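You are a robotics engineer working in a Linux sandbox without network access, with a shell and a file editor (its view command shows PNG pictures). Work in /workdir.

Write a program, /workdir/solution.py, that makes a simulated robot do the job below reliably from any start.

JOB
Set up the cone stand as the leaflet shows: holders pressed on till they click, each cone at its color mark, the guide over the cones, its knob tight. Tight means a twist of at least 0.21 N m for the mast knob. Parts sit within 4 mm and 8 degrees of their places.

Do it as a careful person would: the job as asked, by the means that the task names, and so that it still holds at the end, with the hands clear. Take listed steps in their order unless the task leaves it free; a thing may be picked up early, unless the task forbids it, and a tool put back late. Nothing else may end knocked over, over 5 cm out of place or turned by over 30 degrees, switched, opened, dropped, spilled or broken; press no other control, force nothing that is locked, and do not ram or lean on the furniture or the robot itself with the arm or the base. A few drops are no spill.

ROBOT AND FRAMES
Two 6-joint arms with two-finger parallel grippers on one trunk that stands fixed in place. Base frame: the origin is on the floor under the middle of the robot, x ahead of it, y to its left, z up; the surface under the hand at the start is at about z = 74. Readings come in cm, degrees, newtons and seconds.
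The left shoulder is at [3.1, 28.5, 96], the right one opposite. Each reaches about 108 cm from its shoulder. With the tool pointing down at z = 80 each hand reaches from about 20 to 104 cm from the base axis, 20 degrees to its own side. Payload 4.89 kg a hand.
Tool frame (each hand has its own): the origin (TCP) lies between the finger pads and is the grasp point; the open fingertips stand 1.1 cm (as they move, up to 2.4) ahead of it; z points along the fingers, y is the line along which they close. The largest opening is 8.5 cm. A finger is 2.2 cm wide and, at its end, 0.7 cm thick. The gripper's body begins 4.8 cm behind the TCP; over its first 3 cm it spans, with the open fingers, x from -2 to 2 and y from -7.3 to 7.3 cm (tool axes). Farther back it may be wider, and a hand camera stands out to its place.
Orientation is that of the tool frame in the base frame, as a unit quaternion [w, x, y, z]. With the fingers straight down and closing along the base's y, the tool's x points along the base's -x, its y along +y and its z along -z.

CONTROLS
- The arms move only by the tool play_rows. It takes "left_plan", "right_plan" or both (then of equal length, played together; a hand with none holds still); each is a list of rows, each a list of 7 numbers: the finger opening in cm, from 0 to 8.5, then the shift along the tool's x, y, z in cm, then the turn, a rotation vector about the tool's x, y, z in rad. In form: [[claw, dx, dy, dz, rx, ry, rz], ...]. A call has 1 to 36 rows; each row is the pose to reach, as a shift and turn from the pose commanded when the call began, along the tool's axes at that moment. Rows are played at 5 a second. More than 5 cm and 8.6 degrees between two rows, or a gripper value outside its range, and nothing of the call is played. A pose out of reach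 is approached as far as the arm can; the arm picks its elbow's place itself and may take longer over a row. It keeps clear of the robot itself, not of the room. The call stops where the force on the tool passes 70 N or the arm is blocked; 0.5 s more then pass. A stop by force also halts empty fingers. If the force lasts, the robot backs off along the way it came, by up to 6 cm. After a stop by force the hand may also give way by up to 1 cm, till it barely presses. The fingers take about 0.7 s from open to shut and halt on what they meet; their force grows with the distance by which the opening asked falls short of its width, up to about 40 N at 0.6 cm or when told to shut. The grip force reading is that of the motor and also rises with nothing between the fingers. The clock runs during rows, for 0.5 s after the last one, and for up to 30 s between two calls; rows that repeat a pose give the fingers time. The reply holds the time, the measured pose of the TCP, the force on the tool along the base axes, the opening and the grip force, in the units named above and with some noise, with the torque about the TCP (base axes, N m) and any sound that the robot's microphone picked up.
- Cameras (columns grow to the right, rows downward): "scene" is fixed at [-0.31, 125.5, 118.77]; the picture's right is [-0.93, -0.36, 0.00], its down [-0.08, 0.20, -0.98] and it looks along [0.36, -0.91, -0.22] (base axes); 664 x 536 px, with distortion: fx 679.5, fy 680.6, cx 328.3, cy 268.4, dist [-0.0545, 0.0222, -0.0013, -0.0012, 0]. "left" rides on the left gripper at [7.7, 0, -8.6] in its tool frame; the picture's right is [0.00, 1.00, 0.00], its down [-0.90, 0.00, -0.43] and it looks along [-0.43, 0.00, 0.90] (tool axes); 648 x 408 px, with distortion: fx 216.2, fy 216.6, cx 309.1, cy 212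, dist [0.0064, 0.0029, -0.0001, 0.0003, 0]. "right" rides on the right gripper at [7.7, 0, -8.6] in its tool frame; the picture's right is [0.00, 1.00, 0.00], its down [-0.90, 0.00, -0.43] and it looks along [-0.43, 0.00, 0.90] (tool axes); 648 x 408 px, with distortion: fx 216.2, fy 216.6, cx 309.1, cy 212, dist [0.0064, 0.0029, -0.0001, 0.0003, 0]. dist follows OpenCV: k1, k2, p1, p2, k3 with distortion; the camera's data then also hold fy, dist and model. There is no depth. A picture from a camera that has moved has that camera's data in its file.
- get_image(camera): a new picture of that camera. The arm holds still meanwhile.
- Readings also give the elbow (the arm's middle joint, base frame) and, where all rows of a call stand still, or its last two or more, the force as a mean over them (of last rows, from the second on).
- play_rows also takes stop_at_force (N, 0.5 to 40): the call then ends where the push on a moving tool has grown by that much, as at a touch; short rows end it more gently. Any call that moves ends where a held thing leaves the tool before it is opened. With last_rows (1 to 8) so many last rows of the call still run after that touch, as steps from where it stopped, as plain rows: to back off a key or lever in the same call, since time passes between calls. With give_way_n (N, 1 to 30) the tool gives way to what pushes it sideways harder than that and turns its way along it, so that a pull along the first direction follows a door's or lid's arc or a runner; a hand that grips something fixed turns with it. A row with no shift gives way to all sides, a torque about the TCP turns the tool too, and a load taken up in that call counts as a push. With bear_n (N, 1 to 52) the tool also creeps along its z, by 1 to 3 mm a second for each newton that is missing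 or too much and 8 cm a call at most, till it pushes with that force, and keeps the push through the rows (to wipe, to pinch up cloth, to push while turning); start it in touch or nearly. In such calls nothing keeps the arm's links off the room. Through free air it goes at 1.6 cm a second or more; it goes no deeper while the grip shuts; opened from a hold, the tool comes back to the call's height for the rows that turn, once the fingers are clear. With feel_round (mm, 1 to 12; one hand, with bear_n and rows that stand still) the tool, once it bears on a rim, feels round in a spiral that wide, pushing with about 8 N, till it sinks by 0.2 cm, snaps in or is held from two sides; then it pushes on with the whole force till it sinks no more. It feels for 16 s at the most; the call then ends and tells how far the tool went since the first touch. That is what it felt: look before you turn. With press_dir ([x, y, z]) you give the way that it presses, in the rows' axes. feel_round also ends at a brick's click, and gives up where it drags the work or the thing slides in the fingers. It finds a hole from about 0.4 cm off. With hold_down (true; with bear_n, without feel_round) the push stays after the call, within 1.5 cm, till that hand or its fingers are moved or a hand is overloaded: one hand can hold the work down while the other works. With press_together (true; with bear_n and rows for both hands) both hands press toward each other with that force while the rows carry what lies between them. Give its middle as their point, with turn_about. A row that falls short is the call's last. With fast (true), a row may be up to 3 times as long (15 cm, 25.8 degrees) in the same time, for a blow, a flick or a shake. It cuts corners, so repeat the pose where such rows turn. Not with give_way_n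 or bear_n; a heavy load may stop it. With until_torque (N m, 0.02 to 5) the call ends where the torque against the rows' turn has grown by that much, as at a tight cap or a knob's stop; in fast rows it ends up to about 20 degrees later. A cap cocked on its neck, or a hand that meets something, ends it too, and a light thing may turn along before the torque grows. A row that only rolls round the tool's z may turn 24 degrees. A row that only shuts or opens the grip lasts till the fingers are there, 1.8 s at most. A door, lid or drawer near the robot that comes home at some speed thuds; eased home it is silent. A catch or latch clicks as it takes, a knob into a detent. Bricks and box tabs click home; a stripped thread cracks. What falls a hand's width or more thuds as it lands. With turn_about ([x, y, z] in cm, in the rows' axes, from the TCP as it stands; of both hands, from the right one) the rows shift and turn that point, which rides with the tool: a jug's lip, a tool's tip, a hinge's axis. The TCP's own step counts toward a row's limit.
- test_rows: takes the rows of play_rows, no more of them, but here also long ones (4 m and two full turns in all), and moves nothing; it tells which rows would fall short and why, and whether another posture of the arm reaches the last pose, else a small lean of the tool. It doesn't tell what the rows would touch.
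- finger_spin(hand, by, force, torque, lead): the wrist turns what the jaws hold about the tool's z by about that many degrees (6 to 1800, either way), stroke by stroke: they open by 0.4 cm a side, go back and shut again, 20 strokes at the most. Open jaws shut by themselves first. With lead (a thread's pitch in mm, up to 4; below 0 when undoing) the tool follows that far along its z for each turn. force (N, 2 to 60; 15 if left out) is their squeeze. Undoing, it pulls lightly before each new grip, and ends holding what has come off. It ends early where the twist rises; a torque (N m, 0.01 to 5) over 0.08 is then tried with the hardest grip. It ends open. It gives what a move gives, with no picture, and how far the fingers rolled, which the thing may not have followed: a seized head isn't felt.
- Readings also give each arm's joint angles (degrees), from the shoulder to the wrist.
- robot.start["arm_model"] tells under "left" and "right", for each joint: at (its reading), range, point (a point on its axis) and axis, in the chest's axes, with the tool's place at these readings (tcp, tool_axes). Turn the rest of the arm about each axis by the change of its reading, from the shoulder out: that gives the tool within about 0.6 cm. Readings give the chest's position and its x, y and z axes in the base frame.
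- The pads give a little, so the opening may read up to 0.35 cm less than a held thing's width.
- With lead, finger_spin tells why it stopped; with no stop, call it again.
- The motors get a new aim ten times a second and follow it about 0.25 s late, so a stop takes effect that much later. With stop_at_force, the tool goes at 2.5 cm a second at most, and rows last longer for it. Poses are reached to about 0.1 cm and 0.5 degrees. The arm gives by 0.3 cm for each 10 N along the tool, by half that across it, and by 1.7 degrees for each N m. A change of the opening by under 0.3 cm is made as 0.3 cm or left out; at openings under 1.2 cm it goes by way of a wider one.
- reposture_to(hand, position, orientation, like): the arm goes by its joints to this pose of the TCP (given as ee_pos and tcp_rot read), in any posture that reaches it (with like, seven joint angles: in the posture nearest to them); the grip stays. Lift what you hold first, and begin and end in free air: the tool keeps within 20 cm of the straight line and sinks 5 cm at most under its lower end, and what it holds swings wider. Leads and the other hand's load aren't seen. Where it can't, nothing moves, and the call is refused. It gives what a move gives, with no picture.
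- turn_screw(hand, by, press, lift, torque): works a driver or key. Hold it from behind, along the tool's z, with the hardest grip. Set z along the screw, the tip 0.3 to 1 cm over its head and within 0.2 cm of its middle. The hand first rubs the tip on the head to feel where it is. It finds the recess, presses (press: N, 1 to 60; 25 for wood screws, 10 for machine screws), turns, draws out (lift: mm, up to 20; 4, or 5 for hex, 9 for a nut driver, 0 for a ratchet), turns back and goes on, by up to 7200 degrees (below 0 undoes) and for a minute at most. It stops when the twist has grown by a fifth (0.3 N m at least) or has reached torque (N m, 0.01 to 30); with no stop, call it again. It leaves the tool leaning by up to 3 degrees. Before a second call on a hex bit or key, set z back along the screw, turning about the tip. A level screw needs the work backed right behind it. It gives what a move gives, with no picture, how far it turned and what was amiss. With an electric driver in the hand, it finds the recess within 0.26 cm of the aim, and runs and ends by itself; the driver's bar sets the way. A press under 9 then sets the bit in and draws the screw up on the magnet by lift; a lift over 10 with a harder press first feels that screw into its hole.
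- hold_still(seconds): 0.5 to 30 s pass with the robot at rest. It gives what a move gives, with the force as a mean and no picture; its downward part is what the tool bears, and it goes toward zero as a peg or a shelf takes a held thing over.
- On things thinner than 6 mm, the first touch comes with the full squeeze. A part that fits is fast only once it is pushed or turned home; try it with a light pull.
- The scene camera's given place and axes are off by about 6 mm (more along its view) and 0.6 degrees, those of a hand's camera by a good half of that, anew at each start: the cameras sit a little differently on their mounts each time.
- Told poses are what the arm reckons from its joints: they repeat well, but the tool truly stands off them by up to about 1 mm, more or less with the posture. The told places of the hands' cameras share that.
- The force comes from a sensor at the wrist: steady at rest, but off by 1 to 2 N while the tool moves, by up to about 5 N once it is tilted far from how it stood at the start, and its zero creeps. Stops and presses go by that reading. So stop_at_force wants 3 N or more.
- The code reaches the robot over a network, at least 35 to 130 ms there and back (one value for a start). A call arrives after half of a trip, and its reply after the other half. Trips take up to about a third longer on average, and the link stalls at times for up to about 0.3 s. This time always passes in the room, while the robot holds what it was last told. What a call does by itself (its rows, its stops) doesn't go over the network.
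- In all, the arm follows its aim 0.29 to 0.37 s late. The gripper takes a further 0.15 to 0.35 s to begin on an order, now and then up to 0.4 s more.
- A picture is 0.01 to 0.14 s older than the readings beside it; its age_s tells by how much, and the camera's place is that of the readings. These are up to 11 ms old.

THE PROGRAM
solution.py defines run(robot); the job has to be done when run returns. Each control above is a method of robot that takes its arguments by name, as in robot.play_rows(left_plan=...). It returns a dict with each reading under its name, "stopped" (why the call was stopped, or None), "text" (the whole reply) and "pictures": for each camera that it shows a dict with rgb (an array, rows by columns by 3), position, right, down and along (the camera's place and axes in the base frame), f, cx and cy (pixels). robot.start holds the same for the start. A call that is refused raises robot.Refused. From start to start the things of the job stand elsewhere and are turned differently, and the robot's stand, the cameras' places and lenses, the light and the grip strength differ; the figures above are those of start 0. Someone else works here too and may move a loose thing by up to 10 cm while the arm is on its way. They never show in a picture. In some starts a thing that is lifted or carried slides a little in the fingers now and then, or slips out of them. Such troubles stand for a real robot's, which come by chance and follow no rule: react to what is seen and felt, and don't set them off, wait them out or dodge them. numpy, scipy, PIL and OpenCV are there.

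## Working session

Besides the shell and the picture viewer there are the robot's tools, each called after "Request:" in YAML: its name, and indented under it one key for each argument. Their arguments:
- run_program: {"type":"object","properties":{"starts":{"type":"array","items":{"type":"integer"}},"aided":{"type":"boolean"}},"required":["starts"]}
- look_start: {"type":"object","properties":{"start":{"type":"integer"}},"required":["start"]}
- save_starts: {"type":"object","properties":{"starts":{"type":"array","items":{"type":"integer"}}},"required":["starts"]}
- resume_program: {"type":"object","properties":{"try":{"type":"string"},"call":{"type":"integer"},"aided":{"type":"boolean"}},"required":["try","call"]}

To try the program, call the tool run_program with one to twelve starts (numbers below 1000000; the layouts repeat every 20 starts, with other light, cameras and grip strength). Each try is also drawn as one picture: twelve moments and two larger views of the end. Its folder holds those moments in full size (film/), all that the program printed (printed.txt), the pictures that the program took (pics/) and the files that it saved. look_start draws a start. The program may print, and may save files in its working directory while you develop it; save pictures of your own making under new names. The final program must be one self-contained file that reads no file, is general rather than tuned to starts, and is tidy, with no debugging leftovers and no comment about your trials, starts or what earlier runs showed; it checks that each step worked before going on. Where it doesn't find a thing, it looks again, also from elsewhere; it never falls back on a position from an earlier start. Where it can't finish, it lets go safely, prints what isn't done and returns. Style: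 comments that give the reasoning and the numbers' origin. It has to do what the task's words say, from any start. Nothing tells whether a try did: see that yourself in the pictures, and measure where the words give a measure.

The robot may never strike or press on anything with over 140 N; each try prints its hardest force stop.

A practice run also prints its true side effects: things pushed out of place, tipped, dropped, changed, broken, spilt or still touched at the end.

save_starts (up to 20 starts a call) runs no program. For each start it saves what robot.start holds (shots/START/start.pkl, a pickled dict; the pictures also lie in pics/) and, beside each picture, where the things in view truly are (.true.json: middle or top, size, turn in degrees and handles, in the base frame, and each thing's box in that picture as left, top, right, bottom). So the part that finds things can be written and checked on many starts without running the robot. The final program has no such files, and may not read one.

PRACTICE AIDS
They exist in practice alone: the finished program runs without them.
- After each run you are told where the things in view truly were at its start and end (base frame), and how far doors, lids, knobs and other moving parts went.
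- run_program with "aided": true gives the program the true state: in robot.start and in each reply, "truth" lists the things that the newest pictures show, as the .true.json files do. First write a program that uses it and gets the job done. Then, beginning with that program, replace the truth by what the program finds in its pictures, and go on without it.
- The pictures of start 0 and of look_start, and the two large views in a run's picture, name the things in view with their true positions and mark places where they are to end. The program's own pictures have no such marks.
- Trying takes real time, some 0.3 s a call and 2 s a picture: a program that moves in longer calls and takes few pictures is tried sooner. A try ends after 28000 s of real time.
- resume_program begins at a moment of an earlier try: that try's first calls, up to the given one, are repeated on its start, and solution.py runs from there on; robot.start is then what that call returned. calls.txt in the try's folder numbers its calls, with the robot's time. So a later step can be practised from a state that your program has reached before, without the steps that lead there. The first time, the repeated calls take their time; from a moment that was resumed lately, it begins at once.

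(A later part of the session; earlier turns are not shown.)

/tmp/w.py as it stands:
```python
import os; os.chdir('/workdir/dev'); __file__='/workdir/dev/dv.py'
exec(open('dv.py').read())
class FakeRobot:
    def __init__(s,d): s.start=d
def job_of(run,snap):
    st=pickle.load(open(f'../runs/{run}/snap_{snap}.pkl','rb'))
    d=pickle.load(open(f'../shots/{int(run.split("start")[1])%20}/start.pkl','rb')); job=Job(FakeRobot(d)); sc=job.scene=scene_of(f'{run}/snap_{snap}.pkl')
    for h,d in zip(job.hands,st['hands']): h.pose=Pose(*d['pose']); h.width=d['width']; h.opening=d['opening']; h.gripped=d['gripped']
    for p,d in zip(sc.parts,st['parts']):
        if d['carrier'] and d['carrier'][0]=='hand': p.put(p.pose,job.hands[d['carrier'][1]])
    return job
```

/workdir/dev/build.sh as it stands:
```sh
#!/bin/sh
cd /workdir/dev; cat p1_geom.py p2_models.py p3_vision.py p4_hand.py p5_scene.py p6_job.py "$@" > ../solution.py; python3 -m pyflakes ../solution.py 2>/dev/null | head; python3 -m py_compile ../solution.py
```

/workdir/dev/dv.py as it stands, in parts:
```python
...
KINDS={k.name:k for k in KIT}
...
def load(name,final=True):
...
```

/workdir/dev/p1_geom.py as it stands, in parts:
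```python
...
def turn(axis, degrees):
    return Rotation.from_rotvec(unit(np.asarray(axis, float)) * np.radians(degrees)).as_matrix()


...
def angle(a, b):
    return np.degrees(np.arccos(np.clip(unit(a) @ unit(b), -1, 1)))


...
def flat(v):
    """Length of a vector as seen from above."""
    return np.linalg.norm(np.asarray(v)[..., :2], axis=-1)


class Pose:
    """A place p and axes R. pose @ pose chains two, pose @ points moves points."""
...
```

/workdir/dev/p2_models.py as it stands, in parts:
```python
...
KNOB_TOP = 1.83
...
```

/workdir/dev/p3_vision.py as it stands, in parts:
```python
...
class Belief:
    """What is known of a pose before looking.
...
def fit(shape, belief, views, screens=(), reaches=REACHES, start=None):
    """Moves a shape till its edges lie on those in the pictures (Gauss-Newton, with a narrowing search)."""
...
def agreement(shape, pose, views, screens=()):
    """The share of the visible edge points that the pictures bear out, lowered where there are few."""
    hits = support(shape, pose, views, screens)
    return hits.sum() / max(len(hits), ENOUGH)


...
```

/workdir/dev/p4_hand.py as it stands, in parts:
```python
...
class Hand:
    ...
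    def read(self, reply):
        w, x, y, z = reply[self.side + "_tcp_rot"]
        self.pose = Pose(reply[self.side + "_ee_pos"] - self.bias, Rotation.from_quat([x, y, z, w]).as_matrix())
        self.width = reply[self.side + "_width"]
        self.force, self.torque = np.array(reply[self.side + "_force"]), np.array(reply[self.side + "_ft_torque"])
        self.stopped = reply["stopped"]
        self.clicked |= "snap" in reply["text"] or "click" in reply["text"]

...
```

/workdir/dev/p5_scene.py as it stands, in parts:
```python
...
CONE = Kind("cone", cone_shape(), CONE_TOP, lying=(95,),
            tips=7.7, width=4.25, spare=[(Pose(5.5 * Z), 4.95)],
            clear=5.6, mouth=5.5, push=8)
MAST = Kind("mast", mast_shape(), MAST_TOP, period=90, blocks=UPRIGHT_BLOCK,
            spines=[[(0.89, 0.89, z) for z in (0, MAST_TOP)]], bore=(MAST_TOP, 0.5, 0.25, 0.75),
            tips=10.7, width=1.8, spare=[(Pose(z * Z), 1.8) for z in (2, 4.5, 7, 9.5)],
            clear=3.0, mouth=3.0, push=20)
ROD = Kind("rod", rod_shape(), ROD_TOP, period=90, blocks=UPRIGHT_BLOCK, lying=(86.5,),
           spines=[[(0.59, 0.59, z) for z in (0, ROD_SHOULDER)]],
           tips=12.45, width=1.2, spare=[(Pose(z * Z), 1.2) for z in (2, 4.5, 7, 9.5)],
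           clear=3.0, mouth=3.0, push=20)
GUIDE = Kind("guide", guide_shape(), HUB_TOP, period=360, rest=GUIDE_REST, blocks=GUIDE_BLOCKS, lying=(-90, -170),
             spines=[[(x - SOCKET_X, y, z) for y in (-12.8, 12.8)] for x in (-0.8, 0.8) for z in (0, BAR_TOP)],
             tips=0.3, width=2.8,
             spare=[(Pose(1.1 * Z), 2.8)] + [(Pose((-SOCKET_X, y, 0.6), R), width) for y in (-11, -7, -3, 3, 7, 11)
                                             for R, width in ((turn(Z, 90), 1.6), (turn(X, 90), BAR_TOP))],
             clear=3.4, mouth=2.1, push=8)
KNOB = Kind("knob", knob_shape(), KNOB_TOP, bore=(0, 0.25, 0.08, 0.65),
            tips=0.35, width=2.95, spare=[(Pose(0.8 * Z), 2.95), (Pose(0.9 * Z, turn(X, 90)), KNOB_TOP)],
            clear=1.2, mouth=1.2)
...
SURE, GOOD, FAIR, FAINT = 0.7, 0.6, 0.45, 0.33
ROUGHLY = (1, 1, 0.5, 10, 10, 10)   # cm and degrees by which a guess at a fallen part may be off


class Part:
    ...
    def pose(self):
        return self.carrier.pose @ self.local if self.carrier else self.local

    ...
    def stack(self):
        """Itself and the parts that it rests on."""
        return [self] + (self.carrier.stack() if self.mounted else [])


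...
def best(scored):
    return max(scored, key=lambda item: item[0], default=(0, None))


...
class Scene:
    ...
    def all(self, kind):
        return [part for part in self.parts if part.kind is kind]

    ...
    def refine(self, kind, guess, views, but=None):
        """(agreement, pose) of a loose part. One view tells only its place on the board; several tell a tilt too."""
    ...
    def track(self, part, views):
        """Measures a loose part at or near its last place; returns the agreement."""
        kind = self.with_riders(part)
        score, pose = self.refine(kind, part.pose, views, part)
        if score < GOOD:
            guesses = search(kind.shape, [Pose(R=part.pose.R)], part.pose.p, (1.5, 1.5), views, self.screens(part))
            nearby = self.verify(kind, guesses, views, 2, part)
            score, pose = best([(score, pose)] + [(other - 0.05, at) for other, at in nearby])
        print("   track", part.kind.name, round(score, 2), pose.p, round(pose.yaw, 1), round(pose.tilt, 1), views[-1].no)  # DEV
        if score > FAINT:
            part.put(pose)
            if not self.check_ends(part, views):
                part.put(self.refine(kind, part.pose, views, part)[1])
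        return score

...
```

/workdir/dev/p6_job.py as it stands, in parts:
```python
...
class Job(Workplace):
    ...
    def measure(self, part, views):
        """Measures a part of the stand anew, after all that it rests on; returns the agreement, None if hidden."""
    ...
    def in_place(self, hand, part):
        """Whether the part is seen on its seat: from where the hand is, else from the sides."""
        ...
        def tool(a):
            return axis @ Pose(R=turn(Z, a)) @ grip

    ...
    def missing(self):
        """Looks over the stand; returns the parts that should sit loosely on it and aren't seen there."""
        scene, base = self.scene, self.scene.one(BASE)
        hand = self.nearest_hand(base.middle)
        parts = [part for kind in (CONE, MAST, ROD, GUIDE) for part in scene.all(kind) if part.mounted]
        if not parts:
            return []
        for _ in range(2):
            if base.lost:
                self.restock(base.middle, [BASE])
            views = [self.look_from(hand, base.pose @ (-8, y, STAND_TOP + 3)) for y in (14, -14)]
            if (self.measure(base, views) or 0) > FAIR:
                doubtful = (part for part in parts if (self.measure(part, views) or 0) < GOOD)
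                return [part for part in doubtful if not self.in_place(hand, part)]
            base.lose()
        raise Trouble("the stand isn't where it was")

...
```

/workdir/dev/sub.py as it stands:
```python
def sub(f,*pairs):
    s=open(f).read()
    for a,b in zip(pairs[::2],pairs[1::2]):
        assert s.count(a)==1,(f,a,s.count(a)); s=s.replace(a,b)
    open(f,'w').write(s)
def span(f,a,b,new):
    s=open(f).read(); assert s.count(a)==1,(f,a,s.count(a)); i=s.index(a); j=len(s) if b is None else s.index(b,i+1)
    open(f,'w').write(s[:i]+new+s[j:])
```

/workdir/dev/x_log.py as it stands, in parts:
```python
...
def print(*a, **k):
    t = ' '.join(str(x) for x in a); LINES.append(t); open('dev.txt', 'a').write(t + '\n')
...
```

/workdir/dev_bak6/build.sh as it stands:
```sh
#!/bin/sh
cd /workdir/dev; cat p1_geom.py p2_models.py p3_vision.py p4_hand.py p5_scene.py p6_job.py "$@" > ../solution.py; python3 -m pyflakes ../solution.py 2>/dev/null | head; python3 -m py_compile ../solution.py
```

View /tmp/a.png

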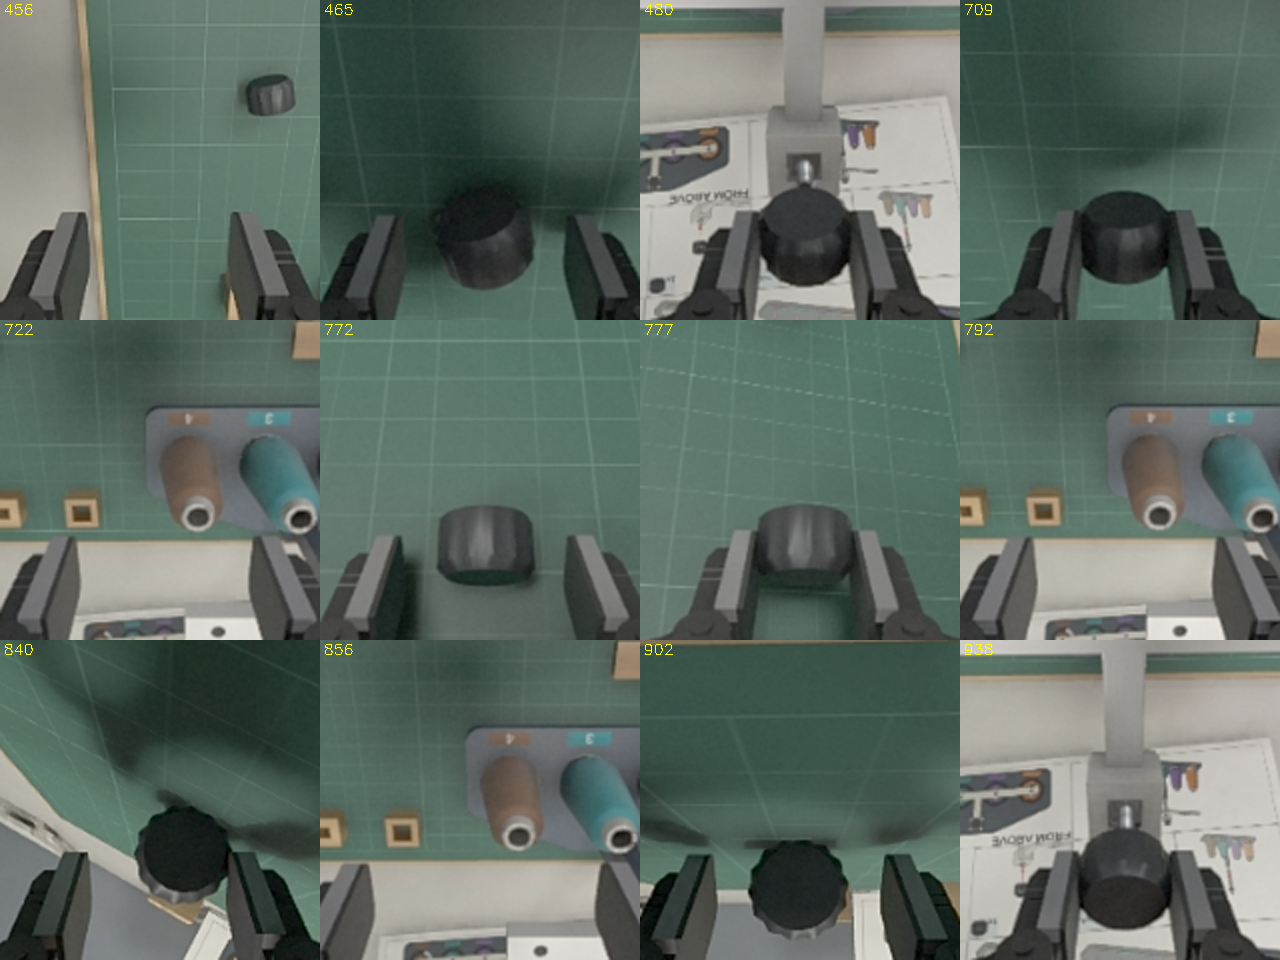

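View /tmp/b.png

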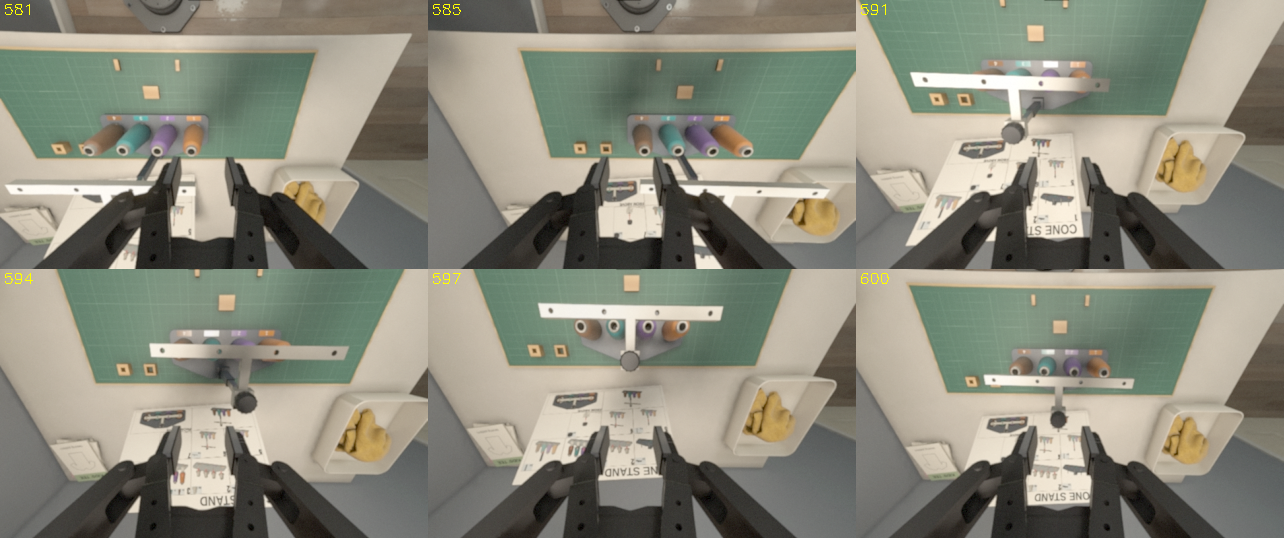

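```bash
cd /workdir/runs && ls 048_start118/pics | grep png | sort -n | awk -F_ '$1>395 && $1<470' | tr '\n' ' '; cat > /tmp/r5.py <<'EOF'
import cv2,numpy as np,glob,json
def im(run,n,point,half=40,sc=3):
    f=glob.glob(f'{run}/pics/{n:03d}_*.png')[0]; a=cv2.imread(f); a=(255*(a/255)**0.6).astype(np.uint8); c=json.load(open(f[:-4]+'.json'))
    d=np.array(point)-c['position']; z=d@c['along']; u=c['cx']+c['f']*(d@c['right'])/z; v=c['cy']+c['f']*(d@c['down'])/z
    a=cv2.getRectSubPix(a,(2*half,2*half),(float(u),float(v)))
    a=cv2.resize(a,None,fx=sc,fy=sc,interpolation=cv2.INTER_CUBIC); cv2.putText(a,str(n),(3,14),0,0.5,(0,255,255),1); return a
import os
ns=sorted(int(os.path.basename(f).split('_')[0]) for f in glob.glob('048_start118/pics/*.png') if 'scene' not in f)
sel=[n for n in ns if 70<n<95][:3]+[n for n in ns if 405<n<466]
ims=[im('048_start118',n,(54.8,-8.1,75.5)) for n in sel]
while len(ims)%5: ims.append(ims[0]*0)
cv2.imwrite('/tmp/a.png',np.vstack([np.hstack(ims[i:i+5]) for i in range(0,len(ims),5)]))
EOF
python3 /tmp/r5.py; for d in 0*_start18 0*_start38 0*_start58; do echo $d; grep -E 'stock knob|truth knob|track knob|grip knob|plan|pick knob' $d/dev.txt 2>/dev/null | grep -v 'plan [0-2]\.' | cut -c1-150 | tail -9; done 2>/dev/null | tail -24
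```

```text
398_left.png 404_left.png 408_left.png 413_left.png 422_left.png 428_right.png 432_right.png 436_right.png 440_right.png 443_right.png 448_right.png 456_right.png 462_left.png 465_left.png    track knob 0.62 [55.154 -8.171 74.646] -2.3 23.2 167
   pick knob left heading 14 lean 10 tool tilt 32
   track knob 0.6 [55.142 -8.157 74.655] -1.9 22.3 167
   track knob 0.58 [55.297 -8.179 74.655] -3.5 22.3 169
   grip knob 0 0.63 pad [-0.002  0.009 -0.004] foot [-0.002  0.01  -0.004] rot [-0.047 -0.003  0.048] w 2.97 173
   grip knob 0.1 0.78 pad [ 0.24   0.011 -0.13 ] foot [-0.008  0.014 -0.109] rot [-0.093 -9.034  0.126] w 2.97 173
032_start38
   stock knob 0 0.63 [55.162 -8.013 74.892] 0 16 [0.33 0.63 0.43 0.37] 19
   truth knob off [ 0.1 -0.   0.3] tilt 33 at [54.8, -8.1, 75.5]
   track knob 0.62 [55.199 -8.013 74.765] -0.5 19.6 99
   pick knob left heading -1 lean 0 tool tilt 20
   track knob 0.61 [55.263 -8.026 74.816] -0.8 21.2 99
   track knob 0.56 [55.283 -8.016 74.819] -0.9 21.2 101
   grip knob 0 0.6 pad [0.009 0.001 0.008] foot [0.009 0.003 0.008] rot [-0.077  0.004 -0.   ] w 3.04 105
   grip knob 0.1 0.63 pad [ 0.101  0.001 -0.046] foot [ 0.085  0.001 -0.046] rot [ 0.025 -0.603  0.001] w 3.04 105
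042_start58
   stock knob 3 0.68 [54.302 -8.105 76.149] 0 132 [0.34 0.4  0.56 0.4  0.46 0.38 0.55 0.56 0.55 0.39 0.53 0.57 0.34 0.54 0.38 0.56 0.41 0.45 0.44 0.41
   truth knob off [0.2 0.1 0. ] tilt 33 at [54.8, -8.1, 75.5]
   track knob 0.7 [55.324 -7.999 74.749] 11.3 33.7 51
   track knob 0.74 [55.273 -8.037 74.712] 11.1 32.4 106
   pick knob left heading -4 lean 0 tool tilt 32
   track knob 0.67 [55.285 -8.028 74.781] 11.6 32.5 106
   track knob 0.77 [55.345 -8.11  74.781] 8.8 32.5 108
   grip knob [0.85 0.76 0.76 0.3  0.29] pad [-0.002  0.013 -0.001] foot [-0.001  0.009 -0.001] rot [ 0.164  0.006 -0.018] w 3.0 112
```

View /tmp/a.png

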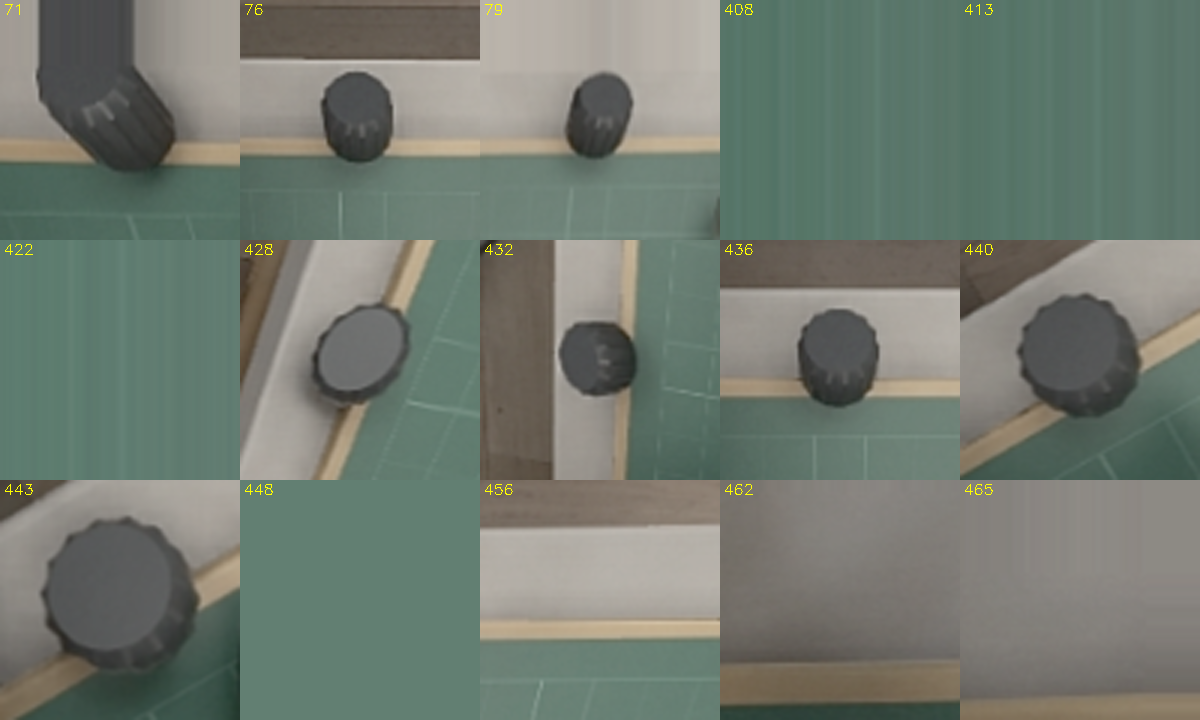

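```bash
cd /workdir/dev && cat > /tmp/r6.py <<'EOF'
exec(open('/tmp/w.py').read())
def multi(pose,views,screens):
    mid=pose@(0,0,KNOB_TOP/2); out=[]
    for tilt in (0,30,60,90):
        for a in range(0,360 if tilt<90 else 180,45 if tilt else 360):
            R=pose.R@turn(Z,a)@turn(Y,tilt); g=Pose(mid-R[:,2]*KNOB_TOP/2,R)
            p=fit(KNOB.shape,Belief(g,ROUGHLY,pivot=Z*KNOB_TOP/2),views,screens); out.append((agreement(KNOB.shape,p,views,screens),p))
    return out
def show(out):
    out=sorted(out,key=lambda i:-i[0]); b=out[0][1]
    o=next(((round(s,2),round(p.tilt)) for s,p in out if 25<angle(p.up,b.up)<155),None)
    return f'best {out[0][0]:.2f} tilt {b.tilt:.0f} other {o}'
if __name__=='__main__':
  for d in sorted(glob.glob('../runs/0[2-4]*')):
    if not os.path.exists(d+'/log.pkl') or not os.path.exists(d+'/dev.txt'): continue
    txt=open(d+'/dev.txt').read()
    if 'Trouble with the knob' not in txt and d[-2:] not in ('18','38','58'): continue
    try: views=load(os.path.basename(d)); log=pickle.load(open(d+'/log.pkl','rb'))
    except Exception: continue
    k=0
    while k<len(views):
        if not views[k].tag.startswith('look_at'): k+=1; continue
        n=3 if 'confirm' in views[k].tag else 4; vs=views[k:k+n]; k+=n
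        ths=[th for e in log[k-n:k] for t in [e.get('truth') or []] for th in (t['things'] if isinstance(t,dict) else t) if th['name']=='mast knob']
        if not ths or len(vs)<3: continue
        c=np.array(ths[-1]['centre'])
        if flat(np.mean([v.tool.p for v in vs],0)-c)>14 or c[2]>90 or (n==4 and ths[-1]['tilt']<3): continue
        screens=[(KINDS[nm].shape,p) for nm,p,h in vs[-1].parts if nm!='knob']
        t=time.time(); out=multi(Pose(c-Z*0.9),vs,screens)
        print(d[8:],k,n,'true',ths[-1]['tilt'],show(out),round(time.time()-t,1),'s',flush=True)
EOF
python3 /tmp/r6.py 2>&1 | sed 's/np.float64//g' | tail -40
```

```text
027_start18 34 4 true 33 best 0.76 tilt 33 other ((0.6), 51) 1.7 s
031_start36 29 3 true 0 best 0.88 tilt 1 other ((0.59), 63) 1.4 s
032_start38 100 3 true 32 best 0.80 tilt 34 other ((0.68), 47) 1.3 s
034_start17 126 3 true 0 best 0.89 tilt 0 other ((0.58), 59) 1.5 s
034_start9 31 3 true 0 best 0.81 tilt 1 other ((0.65), 77) 0.9 s
034_start9 38 3 true 0 best 0.83 tilt 0 other ((0.63), 60) 1.3 s
035_start16 37 3 true 0 best 0.88 tilt 1 other ((0.65), 64) 1.0 s
035_start16 47 3 true 0 best 0.90 tilt 0 other ((0.62), 58) 0.9 s
035_start18 168 3 true 32 best 0.74 tilt 24 other ((0.63), 47) 0.9 s
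042_start58 107 3 true 32 best 0.80 tilt 32 other ((0.61), 58) 1.3 s
043_start64 170 4 true 90 best 0.64 tilt 88 other ((0.52), 5) 1.7 s
043_start64 173 3 true 90 best 0.78 tilt 90 other ((0.61), 19) 1.1 s
043_start64 180 3 true 90 best 0.76 tilt 83 other ((0.63), 26) 0.9 s
043_start65 172 4 true 90 best 0.70 tilt 92 other ((0.57), 31) 2.2 s
043_start65 176 4 true 90 best 0.60 tilt 23 other ((0.56), 9) 2.2 s
043_start65 179 3 true 90 best 0.64 tilt 85 other ((0.48), 33) 1.8 s
043_start65 192 4 true 90 best 0.65 tilt 89 other ((0.56), 10) 2.1 s
043_start65 195 3 true 90 best 0.61 tilt 87 other ((0.55), 27) 1.2 s
043_start65 202 3 true 90 best 0.65 tilt 92 other ((0.49), 23) 0.9 s
043_start70 167 4 true 180 best 0.63 tilt 11 other ((0.62), 19) 1.3 s
043_start70 170 3 true 180 best 0.51 tilt 10 other ((0.5), 19) 1.0 s
043_start70 177 3 true 90 best 0.85 tilt 90 other ((0.58), 29) 0.9 s
```

```bash
cd /workdir/dev && python3 - <<'EOF'
from sub import *
sub('p5_scene.py',
'''        print("   track", part.kind.name''',
'''        if kind is KNOB and len(views) > 1:   # its outline is nearly that of a ball, so a fit can settle at a wrong tilt
            ways = [turn(Z, a) @ turn(Y, tilt) for tilt in range(0, 181, 30) for a in range(0, 360, 45)[:8 if tilt % 180 else 1]]
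            middle = pose @ (0, 0, kind.top / 2)
            other, at = best(self.refine(kind, Pose(middle - R[:, 2] * kind.top / 2, R), views, part) for R in ways)
            print("   retilt", round(score, 2), round(pose.tilt), round(other, 2), round(at.tilt))  # DEV
            if other > score + 0.04 and 15 < angle(at.up, pose.up) < 165:
                score, pose, part.trust = other, at, 0.01
        print("   track", part.kind.name''')
sub('p5_scene.py',
'''            ways = [turn(Z, a) @ turn(Y, tilt) for tilt in range(0, 181, 30) for a in range(0, 360, 45)[:8 if tilt % 180 else 1]]
            middle = pose @ (0, 0, kind.top / 2)
            other, at = best(self.refine(kind, Pose(middle - R[:, 2] * kind.top / 2, R), views, part) for R in ways)
''',
'''            middle = pose @ (0, 0, kind.top / 2)
            other, at = best(self.refine(kind, Pose(middle - R[:, 2] * kind.top / 2, R), views, part) for R in TILTS)
''',
'''if kind is KNOB and len(views) > 1:   # its outline is nearly that of a ball, so a fit can settle at a wrong tilt''',
'''if kind is KNOB and len(views) > 1:   # its outline is nearly a ball's, so a fit can settle at a wrong tilt''',
'''a guess at a fallen part may be off
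''',
'''a guess at a fallen part may be off
TILTS = [turn(Z, a) @ turn(Y, tilt) for tilt in range(0, 181, 30) for a in (range(0, 360, 45) if tilt % 180 else [0])]
''')
sub('p6_job.py',
'''        parts = [part for kind in (CONE, MAST, ROD, GUIDE) for part in scene.all(kind) if part.mounted]
''',
'''        parts = [part for kind in (GUIDE, ROD, MAST, CONE) for part in scene.all(kind) if part.mounted]
''',
'''                doubtful = (part for part in parts if (self.measure(part, views) or 0) < GOOD)
                return [part for part in doubtful if not self.in_place(hand, part)]
''',
'''                there = []
                for part in parts:
                    if part not in there and ((self.measure(part, views) or 0) > GOOD or self.in_place(hand, part)):
                        there += part.stack()   # what it rests on may be hidden, but has to be there too
                return [part for part in parts if part not in there]
''')
EOF
cat x_drop.py; ./build.sh x_log.py
```

```text
# ---- DEV: drops of my own making, to exercise the recovery
DROPS = dict(holder=1, cone=1, mast=1, rod=1, guide=1, knob=1)
SEED = 2
_S = {}
_pick0 = Workplace.pick
def _pick(self, part, views, hand, *a):
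    hand.drop_in = None
    _pick0(self, part, views, hand, *a)
    if 'rng' not in _S: _S['rng'] = np.random.default_rng([SEED, int(abs(self.scene.board.p[1]) * 1000)])
    rng, name = _S['rng'], part.kind.name
    left = len(self.scene.loose(part.kind)) + 1
    if part.home.tilt < 20 and DROPS.get(name, 0) > 0 and rng.random() < DROPS[name] / left:
        hand.drop_in = int(rng.integers(2, {'holder': 16, 'cone': 18, 'mast': 14, 'rod': 22, 'guide': 24, 'knob': 30}[name])); hand.drop_name = name
Workplace.pick = _pick
_move0 = Hand.move
def _move(self, goal, step=3.5):
    n = getattr(self, 'drop_in', None)
    if n is not None and self.opening == 0:
        tools = line(self.pose, goal, step) + [goal]
        if n < len(tools):
            steps = [self.pose.inv() @ t for t in (tools + [goal] * 3)[:n + 3]]
            rows = [[float(v) for v in (0 if k < n else self.width + 0.9, *s.p, *rotvec(s.R))] for k, s in enumerate(steps)]
            self.read(self.robot.play_rows(**{self.side + "_plan": rows})); self.jaws(0)
            self.drop_in = None; DROPS[self.drop_name] -= 1
            raise Trouble(f'DROPPED at {np.round(self.pose.p)}')
        self.drop_in -= len(tools)
    _move0(self, goal, step)
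Hand.move = _move
_feel0 = Hand.feel
def _feel(self, *a):
    self.drop_in = None; _feel0(self, *a)
Hand.feel = _feel
```

```bash
cd /workdir/dev && sed -e 's/^DROPS = .*/DROPS = dict(rod=1, knob=1)/' -e 's/^SEED = 2/SEED = 5/' x_drop.py > x_drop2.py && ./build.sh x_log.py x_drop2.py
```

```text
(no output)
```

Request:
run_program:
  starts: [118,138,158,141,143,152]
  aided: true

```text
start 118: the program ran to its end; ended at 1116 s after 612 calls; force stops 0; side effects: none; picture: runs/049_start118/film.png
truly, at the start (base frame, cm): cone stand base middle [78.0, 11.0, 78.7], turned -90.0 degrees; thread cone middle [78.9, 47.2, 80.6], turned -134.0 degrees; thread cone middle [56.9, 39.7, 80.6], turned -168.0 degrees; thread cone middle [68.7, 32.0, 80.6], turned 94.0 degrees; thread cone middle [66.5, 46.0, 80.6], turned 79.0 degrees; lower mast middle [82.0, -11.0, 81.9], turned -90.0 degrees; mast rod middle [82.0, -19.0, 82.7], turned -90.0 degrees; thread guide middle [62.5, 11.0, 77.0], turned -90.0 degrees; cone holder middle [63.0, -19.0, 77.1], turned 9.0 degrees; cone holder middle [57.2, -27.2, 77.1], turned -128.0 degrees; cone holder middle [73.7, -13.5, 77.1], turned -154.0 degrees; cone holder middle [69.7, -27.9, 77.1], turned 20.0 degrees; mast knob middle [54.8, -8.1, 75.5], turned -18.0 degrees; cone stand board middle [71.5, 11.0, 75.6], turned -90.0 degrees
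truly, at the end (base frame, cm): cone stand base middle [78.0, 11.0, 78.7], turned -90.0 degrees; thread cone middle [76.3, 22.2, 82.7], turned -179.0 degrees; thread cone middle [76.2, 14.8, 82.7], turned -123.0 degrees; thread cone middle [76.2, 7.3, 82.7], turned 64.0 degrees; thread cone middle [76.2, -0.3, 82.7], turned 78.0 degrees; lower mast middle [82.5, 11.0, 83.5], turned -90.0 degrees; mast rod middle [82.1, 11.0, 95.3], turned -180.0 degrees; thread guide middle [79.0, 11.0, 100.7], turned -90.0 degrees; cone holder middle [76.2, 14.7, 78.7], turned -22.0 degrees; cone holder middle [76.3, -0.2, 78.7], turned -84.0 degrees; cone holder middle [76.2, 22.3, 78.7], turned -124.0 degrees; cone holder middle [76.3, 7.3, 78.7], turned 50.0 degrees; mast knob middle [81.7, 11.0, 102.8], turned -30.0 degrees
pecks 0 0 0 0 0 0 0 0 0 0 1 0 0 
rod: DROPPED at [ 82.  -7. 101.]. | The stand is set up. cpu 238

start 138: the program ran to its end; ended at 1038 s after 603 calls; force stops 0; side effects: none; picture: runs/049_start138/film.png
truly, at the start (base frame, cm): cone stand base middle [78.1, 11.0, 78.7], turned -90.0 degrees; thread cone middle [78.9, 47.2, 80.6], turned -134.0 degrees; thread cone middle [56.9, 39.7, 80.6], turned -168.0 degrees; thread cone middle [68.7, 32.0, 80.6], turned 94.0 degrees; thread cone middle [66.5, 46.0, 80.6], turned 79.0 degrees; lower mast middle [82.0, -11.0, 81.9], turned -90.0 degrees; mast rod middle [82.0, -19.0, 82.7], turned -90.0 degrees; thread guide middle [62.5, 11.0, 77.0], turned -90.0 degrees; cone holder middle [63.0, -19.0, 77.1], turned 9.0 degrees; cone holder middle [57.2, -27.2, 77.1], turned -128.0 degrees; cone holder middle [73.7, -13.5, 77.1], turned -154.0 degrees; cone holder middle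 [69.7, -27.9, 77.1], turned 20.0 degrees; mast knob middle [54.8, -8.1, 75.5], turned -18.0 degrees; cone stand board middle [71.5, 11.0, 75.6], turned -90.0 degrees
truly, at the end (base frame, cm): cone stand base middle [78.0, 11.0, 78.7], turned -90.0 degrees; thread cone middle [76.2, 22.3, 82.7], turned -89.0 degrees; thread cone middle [76.2, 14.8, 82.7], turned -138.0 degrees; thread cone middle [76.3, 7.2, 82.7], turned 124.0 degrees; thread cone middle [76.2, -0.2, 82.7], turned 78.0 degrees; lower mast middle [82.5, 11.0, 83.5], turned -90.0 degrees; mast rod middle [82.1, 11.0, 95.3], turned -90.0 degrees; thread guide middle [79.0, 11.0, 100.7], turned -90.0 degrees; cone holder middle [76.2, 14.7, 78.8], turned -22.0 degrees; cone holder middle [76.2, -0.2, 78.7], turned -174.0 degrees; cone holder middle [76.3, 22.2, 78.7], turned -124.0 degrees; cone holder middle [76.2, 7.2, 78.7], turned 50.0 degrees; mast knob middle [81.7, 10.9, 102.8], turned -31.0 degrees
pecks 0 0 0 0 0 0 0 0 0 1 0 0 0 
holder: it was gone when the hand got there. | rod: DROPPED at [ 82.  -2. 103.]. | The stand is set up. cpu 238

start 158: the program ran to its end; ended at 1337 s after 720 calls; force stops 0; side effects: none; picture: runs/049_start158/film.png
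truly, at the start (base frame, cm): cone stand base middle [78.1, 11.0, 78.7], turned -90.0 degrees; thread cone middle [78.9, 47.2, 80.6], turned -134.0 degrees; thread cone middle [56.9, 39.7, 80.6], turned -168.0 degrees; thread cone middle [68.7, 32.0, 80.6], turned 94.0 degrees; thread cone middle [66.5, 46.0, 80.6], turned 79.0 degrees; lower mast middle [82.0, -11.0, 81.9], turned -90.0 degrees; mast rod middle [82.0, -19.0, 82.7], turned -90.0 degrees; thread guide middle [62.5, 11.0, 77.0], turned -90.0 degrees; cone holder middle [63.0, -19.0, 77.1], turned 9.0 degrees; cone holder middle [57.2, -27.2, 77.1], turned -128.0 degrees; cone holder middle [73.7, -13.5, 77.1], turned -154.0 degrees; cone holder middle [69.7, -27.9, 77.1], turned 20.0 degrees; mast knob middle [54.8, -8.1, 75.5], turned -18.0 degrees; cone stand board middle [71.5, 11.0, 75.6], turned -90.0 degrees
truly, at the end (base frame, cm): cone stand base middle [78.1, 11.0, 78.7], turned -90.0 degrees; thread cone middle [76.3, 22.2, 82.7], turned -164.0 degrees; thread cone middle [76.3, 14.8, 82.7], turned -123.0 degrees; thread cone middle [76.2, 7.3, 82.7], turned 49.0 degrees; thread cone middle [76.2, -0.3, 82.7], turned 79.0 degrees; lower mast middle [82.5, 11.0, 83.5], turned -90.0 degrees; mast rod middle [82.1, 11.0, 95.3], turned 0.0 degrees; thread guide middle [79.0, 11.0, 100.7], turned -91.0 degrees; cone holder middle [76.2, 14.7, 78.7], turned -22.0 degrees; cone holder middle [76.3, -0.3, 78.7], turned -98.0 degrees; cone holder middle [76.2, 22.2, 78.7], turned 177.0 degrees; cone holder middle [76.3, 7.2, 78.7], turned 65.0 degrees; mast knob middle [81.8, 11.0, 102.9], turned 173.0 degrees
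pecks 0 0 0 0 0 0 0 0 0 0 0 0 
rod: DROPPED at [ 82.  -1. 103.]. | rod: it isn't where it was. | Stopping: the knob doesn't get tight. | Not in place: knob cpu 317

start 141: the program ran to its end; ended at 1725 s after 928 calls; force stops 0; side effects: none; picture: runs/049_start141/film.png
truly, at the start (base frame, cm): cone stand base middle [62.9, 1.9, 78.7], turned -90.0 degrees; thread cone middle [60.2, 36.8, 80.6], turned 167.0 degrees; thread cone middle [41.6, 25.7, 80.6], turned 29.0 degrees; thread cone middle [62.2, 24.1, 80.6], turned 98.0 degrees; thread cone middle [47.8, 38.5, 80.6], turned 151.0 degrees; lower mast middle [66.7, -20.2, 81.9], turned -90.0 degrees; mast rod middle [66.6, -28.2, 82.7], turned -90.0 degrees; thread guide middle [47.3, 2.0, 77.0], turned -90.0 degrees; cone holder middle [42.0, -26.4, 77.1], turned -31.0 degrees; cone holder middle [41.4, -35.0, 77.1], turned -106.0 degrees; cone holder middle [54.1, -29.0, 77.1], turned -93.0 degrees; cone holder middle [61.9, -41.1, 76.9], turned -57.0 degrees; mast knob middle [41.9, -19.7, 75.8], turned -33.0 degrees; cone stand board middle [56.3, 1.9, 75.6], turned -90.0 degrees; cone stand leaflet middle [87.7, 7.7, 87.3], turned -101.0 degrees
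truly, at the end (base frame, cm): cone stand base middle [63.2, 2.5, 78.7], turned -90.0 degrees; thread cone middle [61.4, 13.7, 82.7], turned -164.0 degrees; thread cone middle [61.4, 6.2, 82.7], turned -2.0 degrees; thread cone middle [61.3, -1.3, 82.7], turned 53.0 degrees; thread cone middle [61.4, -8.7, 82.7], turned 150.0 degrees; lower mast middle [67.7, 2.5, 83.5], turned -90.0 degrees; mast rod middle [67.3, 2.4, 95.3], turned 90.0 degrees; thread guide middle [64.1, 2.4, 100.7], turned -91.0 degrees; cone holder middle [61.4, 6.3, 78.7], turned -3.0 degrees; cone holder middle [61.4, -1.3, 78.7], turned -122.0 degrees; cone holder middle [61.5, 13.7, 78.7], turned -93.0 degrees; cone holder middle [61.4, -8.8, 78.7], turned -119.0 degrees; mast knob middle [66.9, 2.3, 102.8], turned -57.0 degrees
pecks 0 0 0 1 2 3 4 5 6 7 8 9 10 11 12 13 14 15 16 17 18 19 20 21 22 0 0 0 0 0 0 0 0 0 
holder: the right hand fell short. | cone: stopped in row 8 (left hand): the held thing left the tool. | mast: stopped in row 5 (right hand): the held thing left the tool. | rod: DROPPED at [ 67. -17. 100.]. | rod: stopped in row 10 (right hand): the held thing left the tool. | knob: it lies otherwise than it seemed from afar. | knob: DROPPED at [ 54. -11. 104.]. | The stand is set up. cpu 802

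start 143: the program ran to its end; ended at 1019 s after 606 calls; force stops 0; side effects: none; picture: runs/049_start143/film.png
truly, at the start (base frame, cm): cone stand base middle [67.8, -2.4, 78.7], turned -90.0 degrees; thread cone middle [65.2, 37.8, 80.6], turned -118.0 degrees; thread cone middle [48.3, 20.9, 80.6], turned -25.0 degrees; thread cone middle [66.1, 22.6, 80.6], turned -7.0 degrees; thread cone middle [53.7, 34.1, 80.6], turned 58.0 degrees; lower mast middle [71.9, -24.4, 81.9], turned -90.0 degrees; mast rod middle [72.0, -32.4, 82.7], turned -90.0 degrees; thread guide middle [52.3, -2.5, 77.0], turned -90.0 degrees; cone holder middle [45.5, -27.7, 77.1], turned -64.0 degrees; cone holder middle [46.1, -42.7, 77.1], turned 74.0 degrees; cone holder middle [59.7, -27.3, 77.1], turned 14.0 degrees; cone holder middle [58.3, -40.4, 77.1], turned 14.0 degrees; mast knob middle [47.3, -19.1, 75.8], turned -160.0 degrees; cone stand board middle [61.3, -2.5, 75.6], turned -90.0 degrees; cone stand leaflet middle [94.4, -0.6, 87.3], turned -97.0 degrees
truly, at the end (base frame, cm): cone stand base middle [67.8, -2.4, 78.7], turned -90.0 degrees; thread cone middle [66.0, 8.8, 82.7], turned -163.0 degrees; thread cone middle [66.0, 1.3, 82.7], turned -70.0 degrees; thread cone middle [66.1, -6.2, 82.7], turned -52.0 degrees; thread cone middle [66.1, -13.7, 82.7], turned 57.0 degrees; lower mast middle [72.3, -2.4, 83.5], turned -90.0 degrees; mast rod middle [71.9, -2.4, 95.3], turned 0.0 degrees; thread guide middle [68.8, -2.4, 100.7], turned -90.0 degrees; cone holder middle [66.0, 1.3, 78.7], turned -101.0 degrees; cone holder middle [66.1, -13.7, 78.7], turned 88.0 degrees; cone holder middle [65.9, 8.9, 78.7], turned 13.0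 degrees; cone holder middle [66.0, -6.2, 78.7], turned -17.0 degrees; mast knob middle [71.5, -2.4, 102.8], turned -142.0 degrees
pecks 0 0 0 0 0 0 0 0 0 1 2 0 0 0 
rod: DROPPED at [ 72.  -6. 107.]. | knob: DROPPED at [ 63. -10. 105.]. | The stand is set up. cpu 141

start 152: the program ran to its end; ended at 1104 s after 612 calls; force stops 0; side effects: none; picture: runs/049_start152/film.png
truly, at the start (base frame, cm): cone stand base middle [63.1, 11.0, 78.7], turned -90.0 degrees; thread cone middle [63.8, 43.6, 80.6], turned -33.0 degrees; thread cone middle [49.8, 33.5, 80.6], turned -30.0 degrees; thread cone middle [61.6, 32.8, 80.6], turned 54.0 degrees; thread cone middle [52.2, 51.6, 80.6], turned -80.0 degrees; lower mast middle [67.0, -11.0, 81.9], turned -90.0 degrees; mast rod middle [67.0, -19.0, 82.7], turned -90.0 degrees; thread guide middle [47.5, 11.0, 77.0], turned -90.0 degrees; cone holder middle [43.1, -19.8, 77.1], turned -161.0 degrees; cone holder middle [48.5, -30.5, 77.1], turned 76.0 degrees; cone holder middle [58.8, -13.3, 77.1], turned 153.0 degrees; cone holder middle [62.2, -28.0, 77.1], turned 93.0 degrees; mast knob middle [43.8, -6.5, 75.8], turned -133.0 degrees; cone stand board middle [56.5, 11.0, 75.6], turned -90.0 degrees; cone stand leaflet middle [89.8, 1.7, 87.3], turned -85.0 degrees
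truly, at the end (base frame, cm): cone stand base middle [63.1, 11.0, 78.7], turned -90.0 degrees; thread cone middle [61.3, 22.2, 82.7], turned -78.0 degrees; thread cone middle [61.3, 14.8, 82.7], turned -75.0 degrees; thread cone middle [61.1, 7.3, 82.7], turned 24.0 degrees; thread cone middle [61.2, -0.3, 82.7], turned -81.0 degrees; lower mast middle [67.5, 11.0, 83.5], turned -90.0 degrees; mast rod middle [67.1, 11.0, 95.3], turned -90.0 degrees; thread guide middle [64.0, 11.0, 100.7], turned -90.0 degrees; cone holder middle [61.3, 14.7, 78.7], turned -131.0 degrees; cone holder middle [61.3, -0.3, 78.7], turned 88.0 degrees; cone holder middle [61.2, 22.2, 78.7], turned -179.0 degrees; cone holder middle [61.3, 7.2, 78.7], turned 62.0 degrees; mast knob middle [66.8, 11.0, 102.8], turned -152.0 degrees
pecks 0 0 0 0 0 0 0 0 0 0 0 0 
rod: DROPPED at [ 67.   0. 104.]. | knob: DROPPED at [44. -6. 90.]. | The stand is set up. cpu 166
```

```bash
cd /workdir/runs && cp ../final_v2.py ../solution.py; awk '/^MOUNT knob/{f=1} f' 049_start158/dev.txt | grep -v '^   ends' | cut -c1-150 | awk 'NR<=24 || NR%9==0' | head -60; grep -E 'retilt' 049_*/dev.txt | cut -c5- | tr '\n' ';' | sed 's/dev.txt:   retilt//g'
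```

```text
MOUNT knob [55.417 -7.981 74.82 ]
   retilt 0.73 33 0.73 33
   track knob 0.73 [55.409 -7.976 74.809] 11.0 33.2 126
   plan 2.75 False
   pick knob left heading -4 lean 10 tool tilt 43
   retilt 0.7 33 0.7 33
   track knob 0.7 [55.414 -7.986 74.868] 11.0 32.8 126
   track knob 0.77 [55.477 -7.984 74.876] 11.0 32.8 128
   grip knob [0.83 0.76 0.27 0.14 0.2 ] pad [0.005 0.025 0.005] foot [0.005 0.029 0.004] rot [-0.144  0.016  0.069] w 2.97 132
   measure base 0.59 moved [-0.041  0.024 -0.003] top [76.471 11.143 82.5  ] yaw 0.2 tilt 0.0 132
   measure mast 0.79 moved [-0.054 -0.016  0.004] top [82.42  11.132 90.492] yaw -0.0 tilt 1.5 132
   measure rod 0.8 moved [ 0.074 -0.019 -0.014] top [ 81.823  11.092 103.03 ] yaw -0.4 tilt 2.3 132
   measure guide 0.75 moved [0.721 0.005 0.091] top [ 81.847  11.129 101.94 ] yaw 0.1 tilt 3.5 132
   peck 0 sunk 0.61 off [0.027 0.008] [-0.8 -0.6  0.1] stop
   turn -80 0.064 2.97 [ 0.   0.2 -0.6] 0 False 80 tip 1.21
   turn -80 0.131 2.97 [-0.2 -0.9  1.8] 8 False 240 tip 0.86
   turn 76 0.031 2.87 [-1.2  0.1 -1.2] 7 False 244 tip 0.94
   turn 72 0.03 2.87 [-1.1 -0.3 -0.9] 6 False 248 tip 0.94
   turn 68 0.05 2.87 [-0.6 -0.2 -1. ] 5 False 252 tip 0.93
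   turn 64 0.051 2.87 [-0.8 -0.5 -1.1] 4 False 256 tip 0.96
   turn 60 0.035 2.87 [-0.5 -0.3 -0.9] 3 False 260 tip 0.96
   turn 56 0.04 2.87 [-1.  -0.4 -1.4] 2 False 264 tip 0.96
   turn 52 0.041 2.87 [-0.7 -0.3 -0.8] 1 False 268 tip 0.95
   turn 48 0.038 2.87 [-0.7 -0.6 -1.1] 0 False 272 tip 0.95
   turn 72 0.02 3.0 [-1.8 -0.6 -1. ] 6 False 408 tip 1.01
   turn 72 0.04 2.9 [-0.9 -0.1 -0.8] 6 False 568 tip 0.97
   turn 72 0.04 2.97 [-1.2 -0.2 -0.5] 6 False 728 tip 0.98
   turn 72 0.029 2.97 [-1.5  0.  -0.8] 6 False 888 tip 0.98
   turn 72 0.057 2.87 [-1.2 -0.5 -0.5] 6 False 1048 tip 0.98
   turn 72 0.021 3.0 [-0.9 -0.2 -0.6] 6 False 1207 tip 0.99
   turn 72 0.052 2.9 [-0.9 -0.6  2.2] 6 False 1367 tip 1.03
   turn 72 0.015 2.97 [-1.8 -0.3 -0.5] 6 False 1527 tip 1.03
   turn 72 0.047 3.0 [-1.5 -0.6 -0.1] 6 False 1687 tip 1.0
   turn 72 0.007 2.87 [-2.1 -0.2 -0.8] 6 False 1847 tip 0.94
Stopping: the knob doesn't get tight.
start118/ 0.53 67 0.77 31;start118/ 0.75 32 0.75 32;start138/ 0.56 16 0.66 35;start138/ 0.64 33 0.64 33;start141/ 0.85 0 0.85 0;start141/ 0.64 0 0.65 0;start141/ 0.11 0 0.24 107;start141/ 0.77 0 0.78 0;start141/ 0.85 0 0.86 0;start143/ 0.79 0 0.79 0;start143/ 0.82 0 0.83 0;start152/ 0.66 0 0.66 0;start152/ 0.69 0 0.69 0;start158/ 0.7 34 0.71 34;start158/ 0.74 34 0.75 34;start158/ 0.73 33 0.73 33;start158/ 0.7 33 0.7 33;
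```

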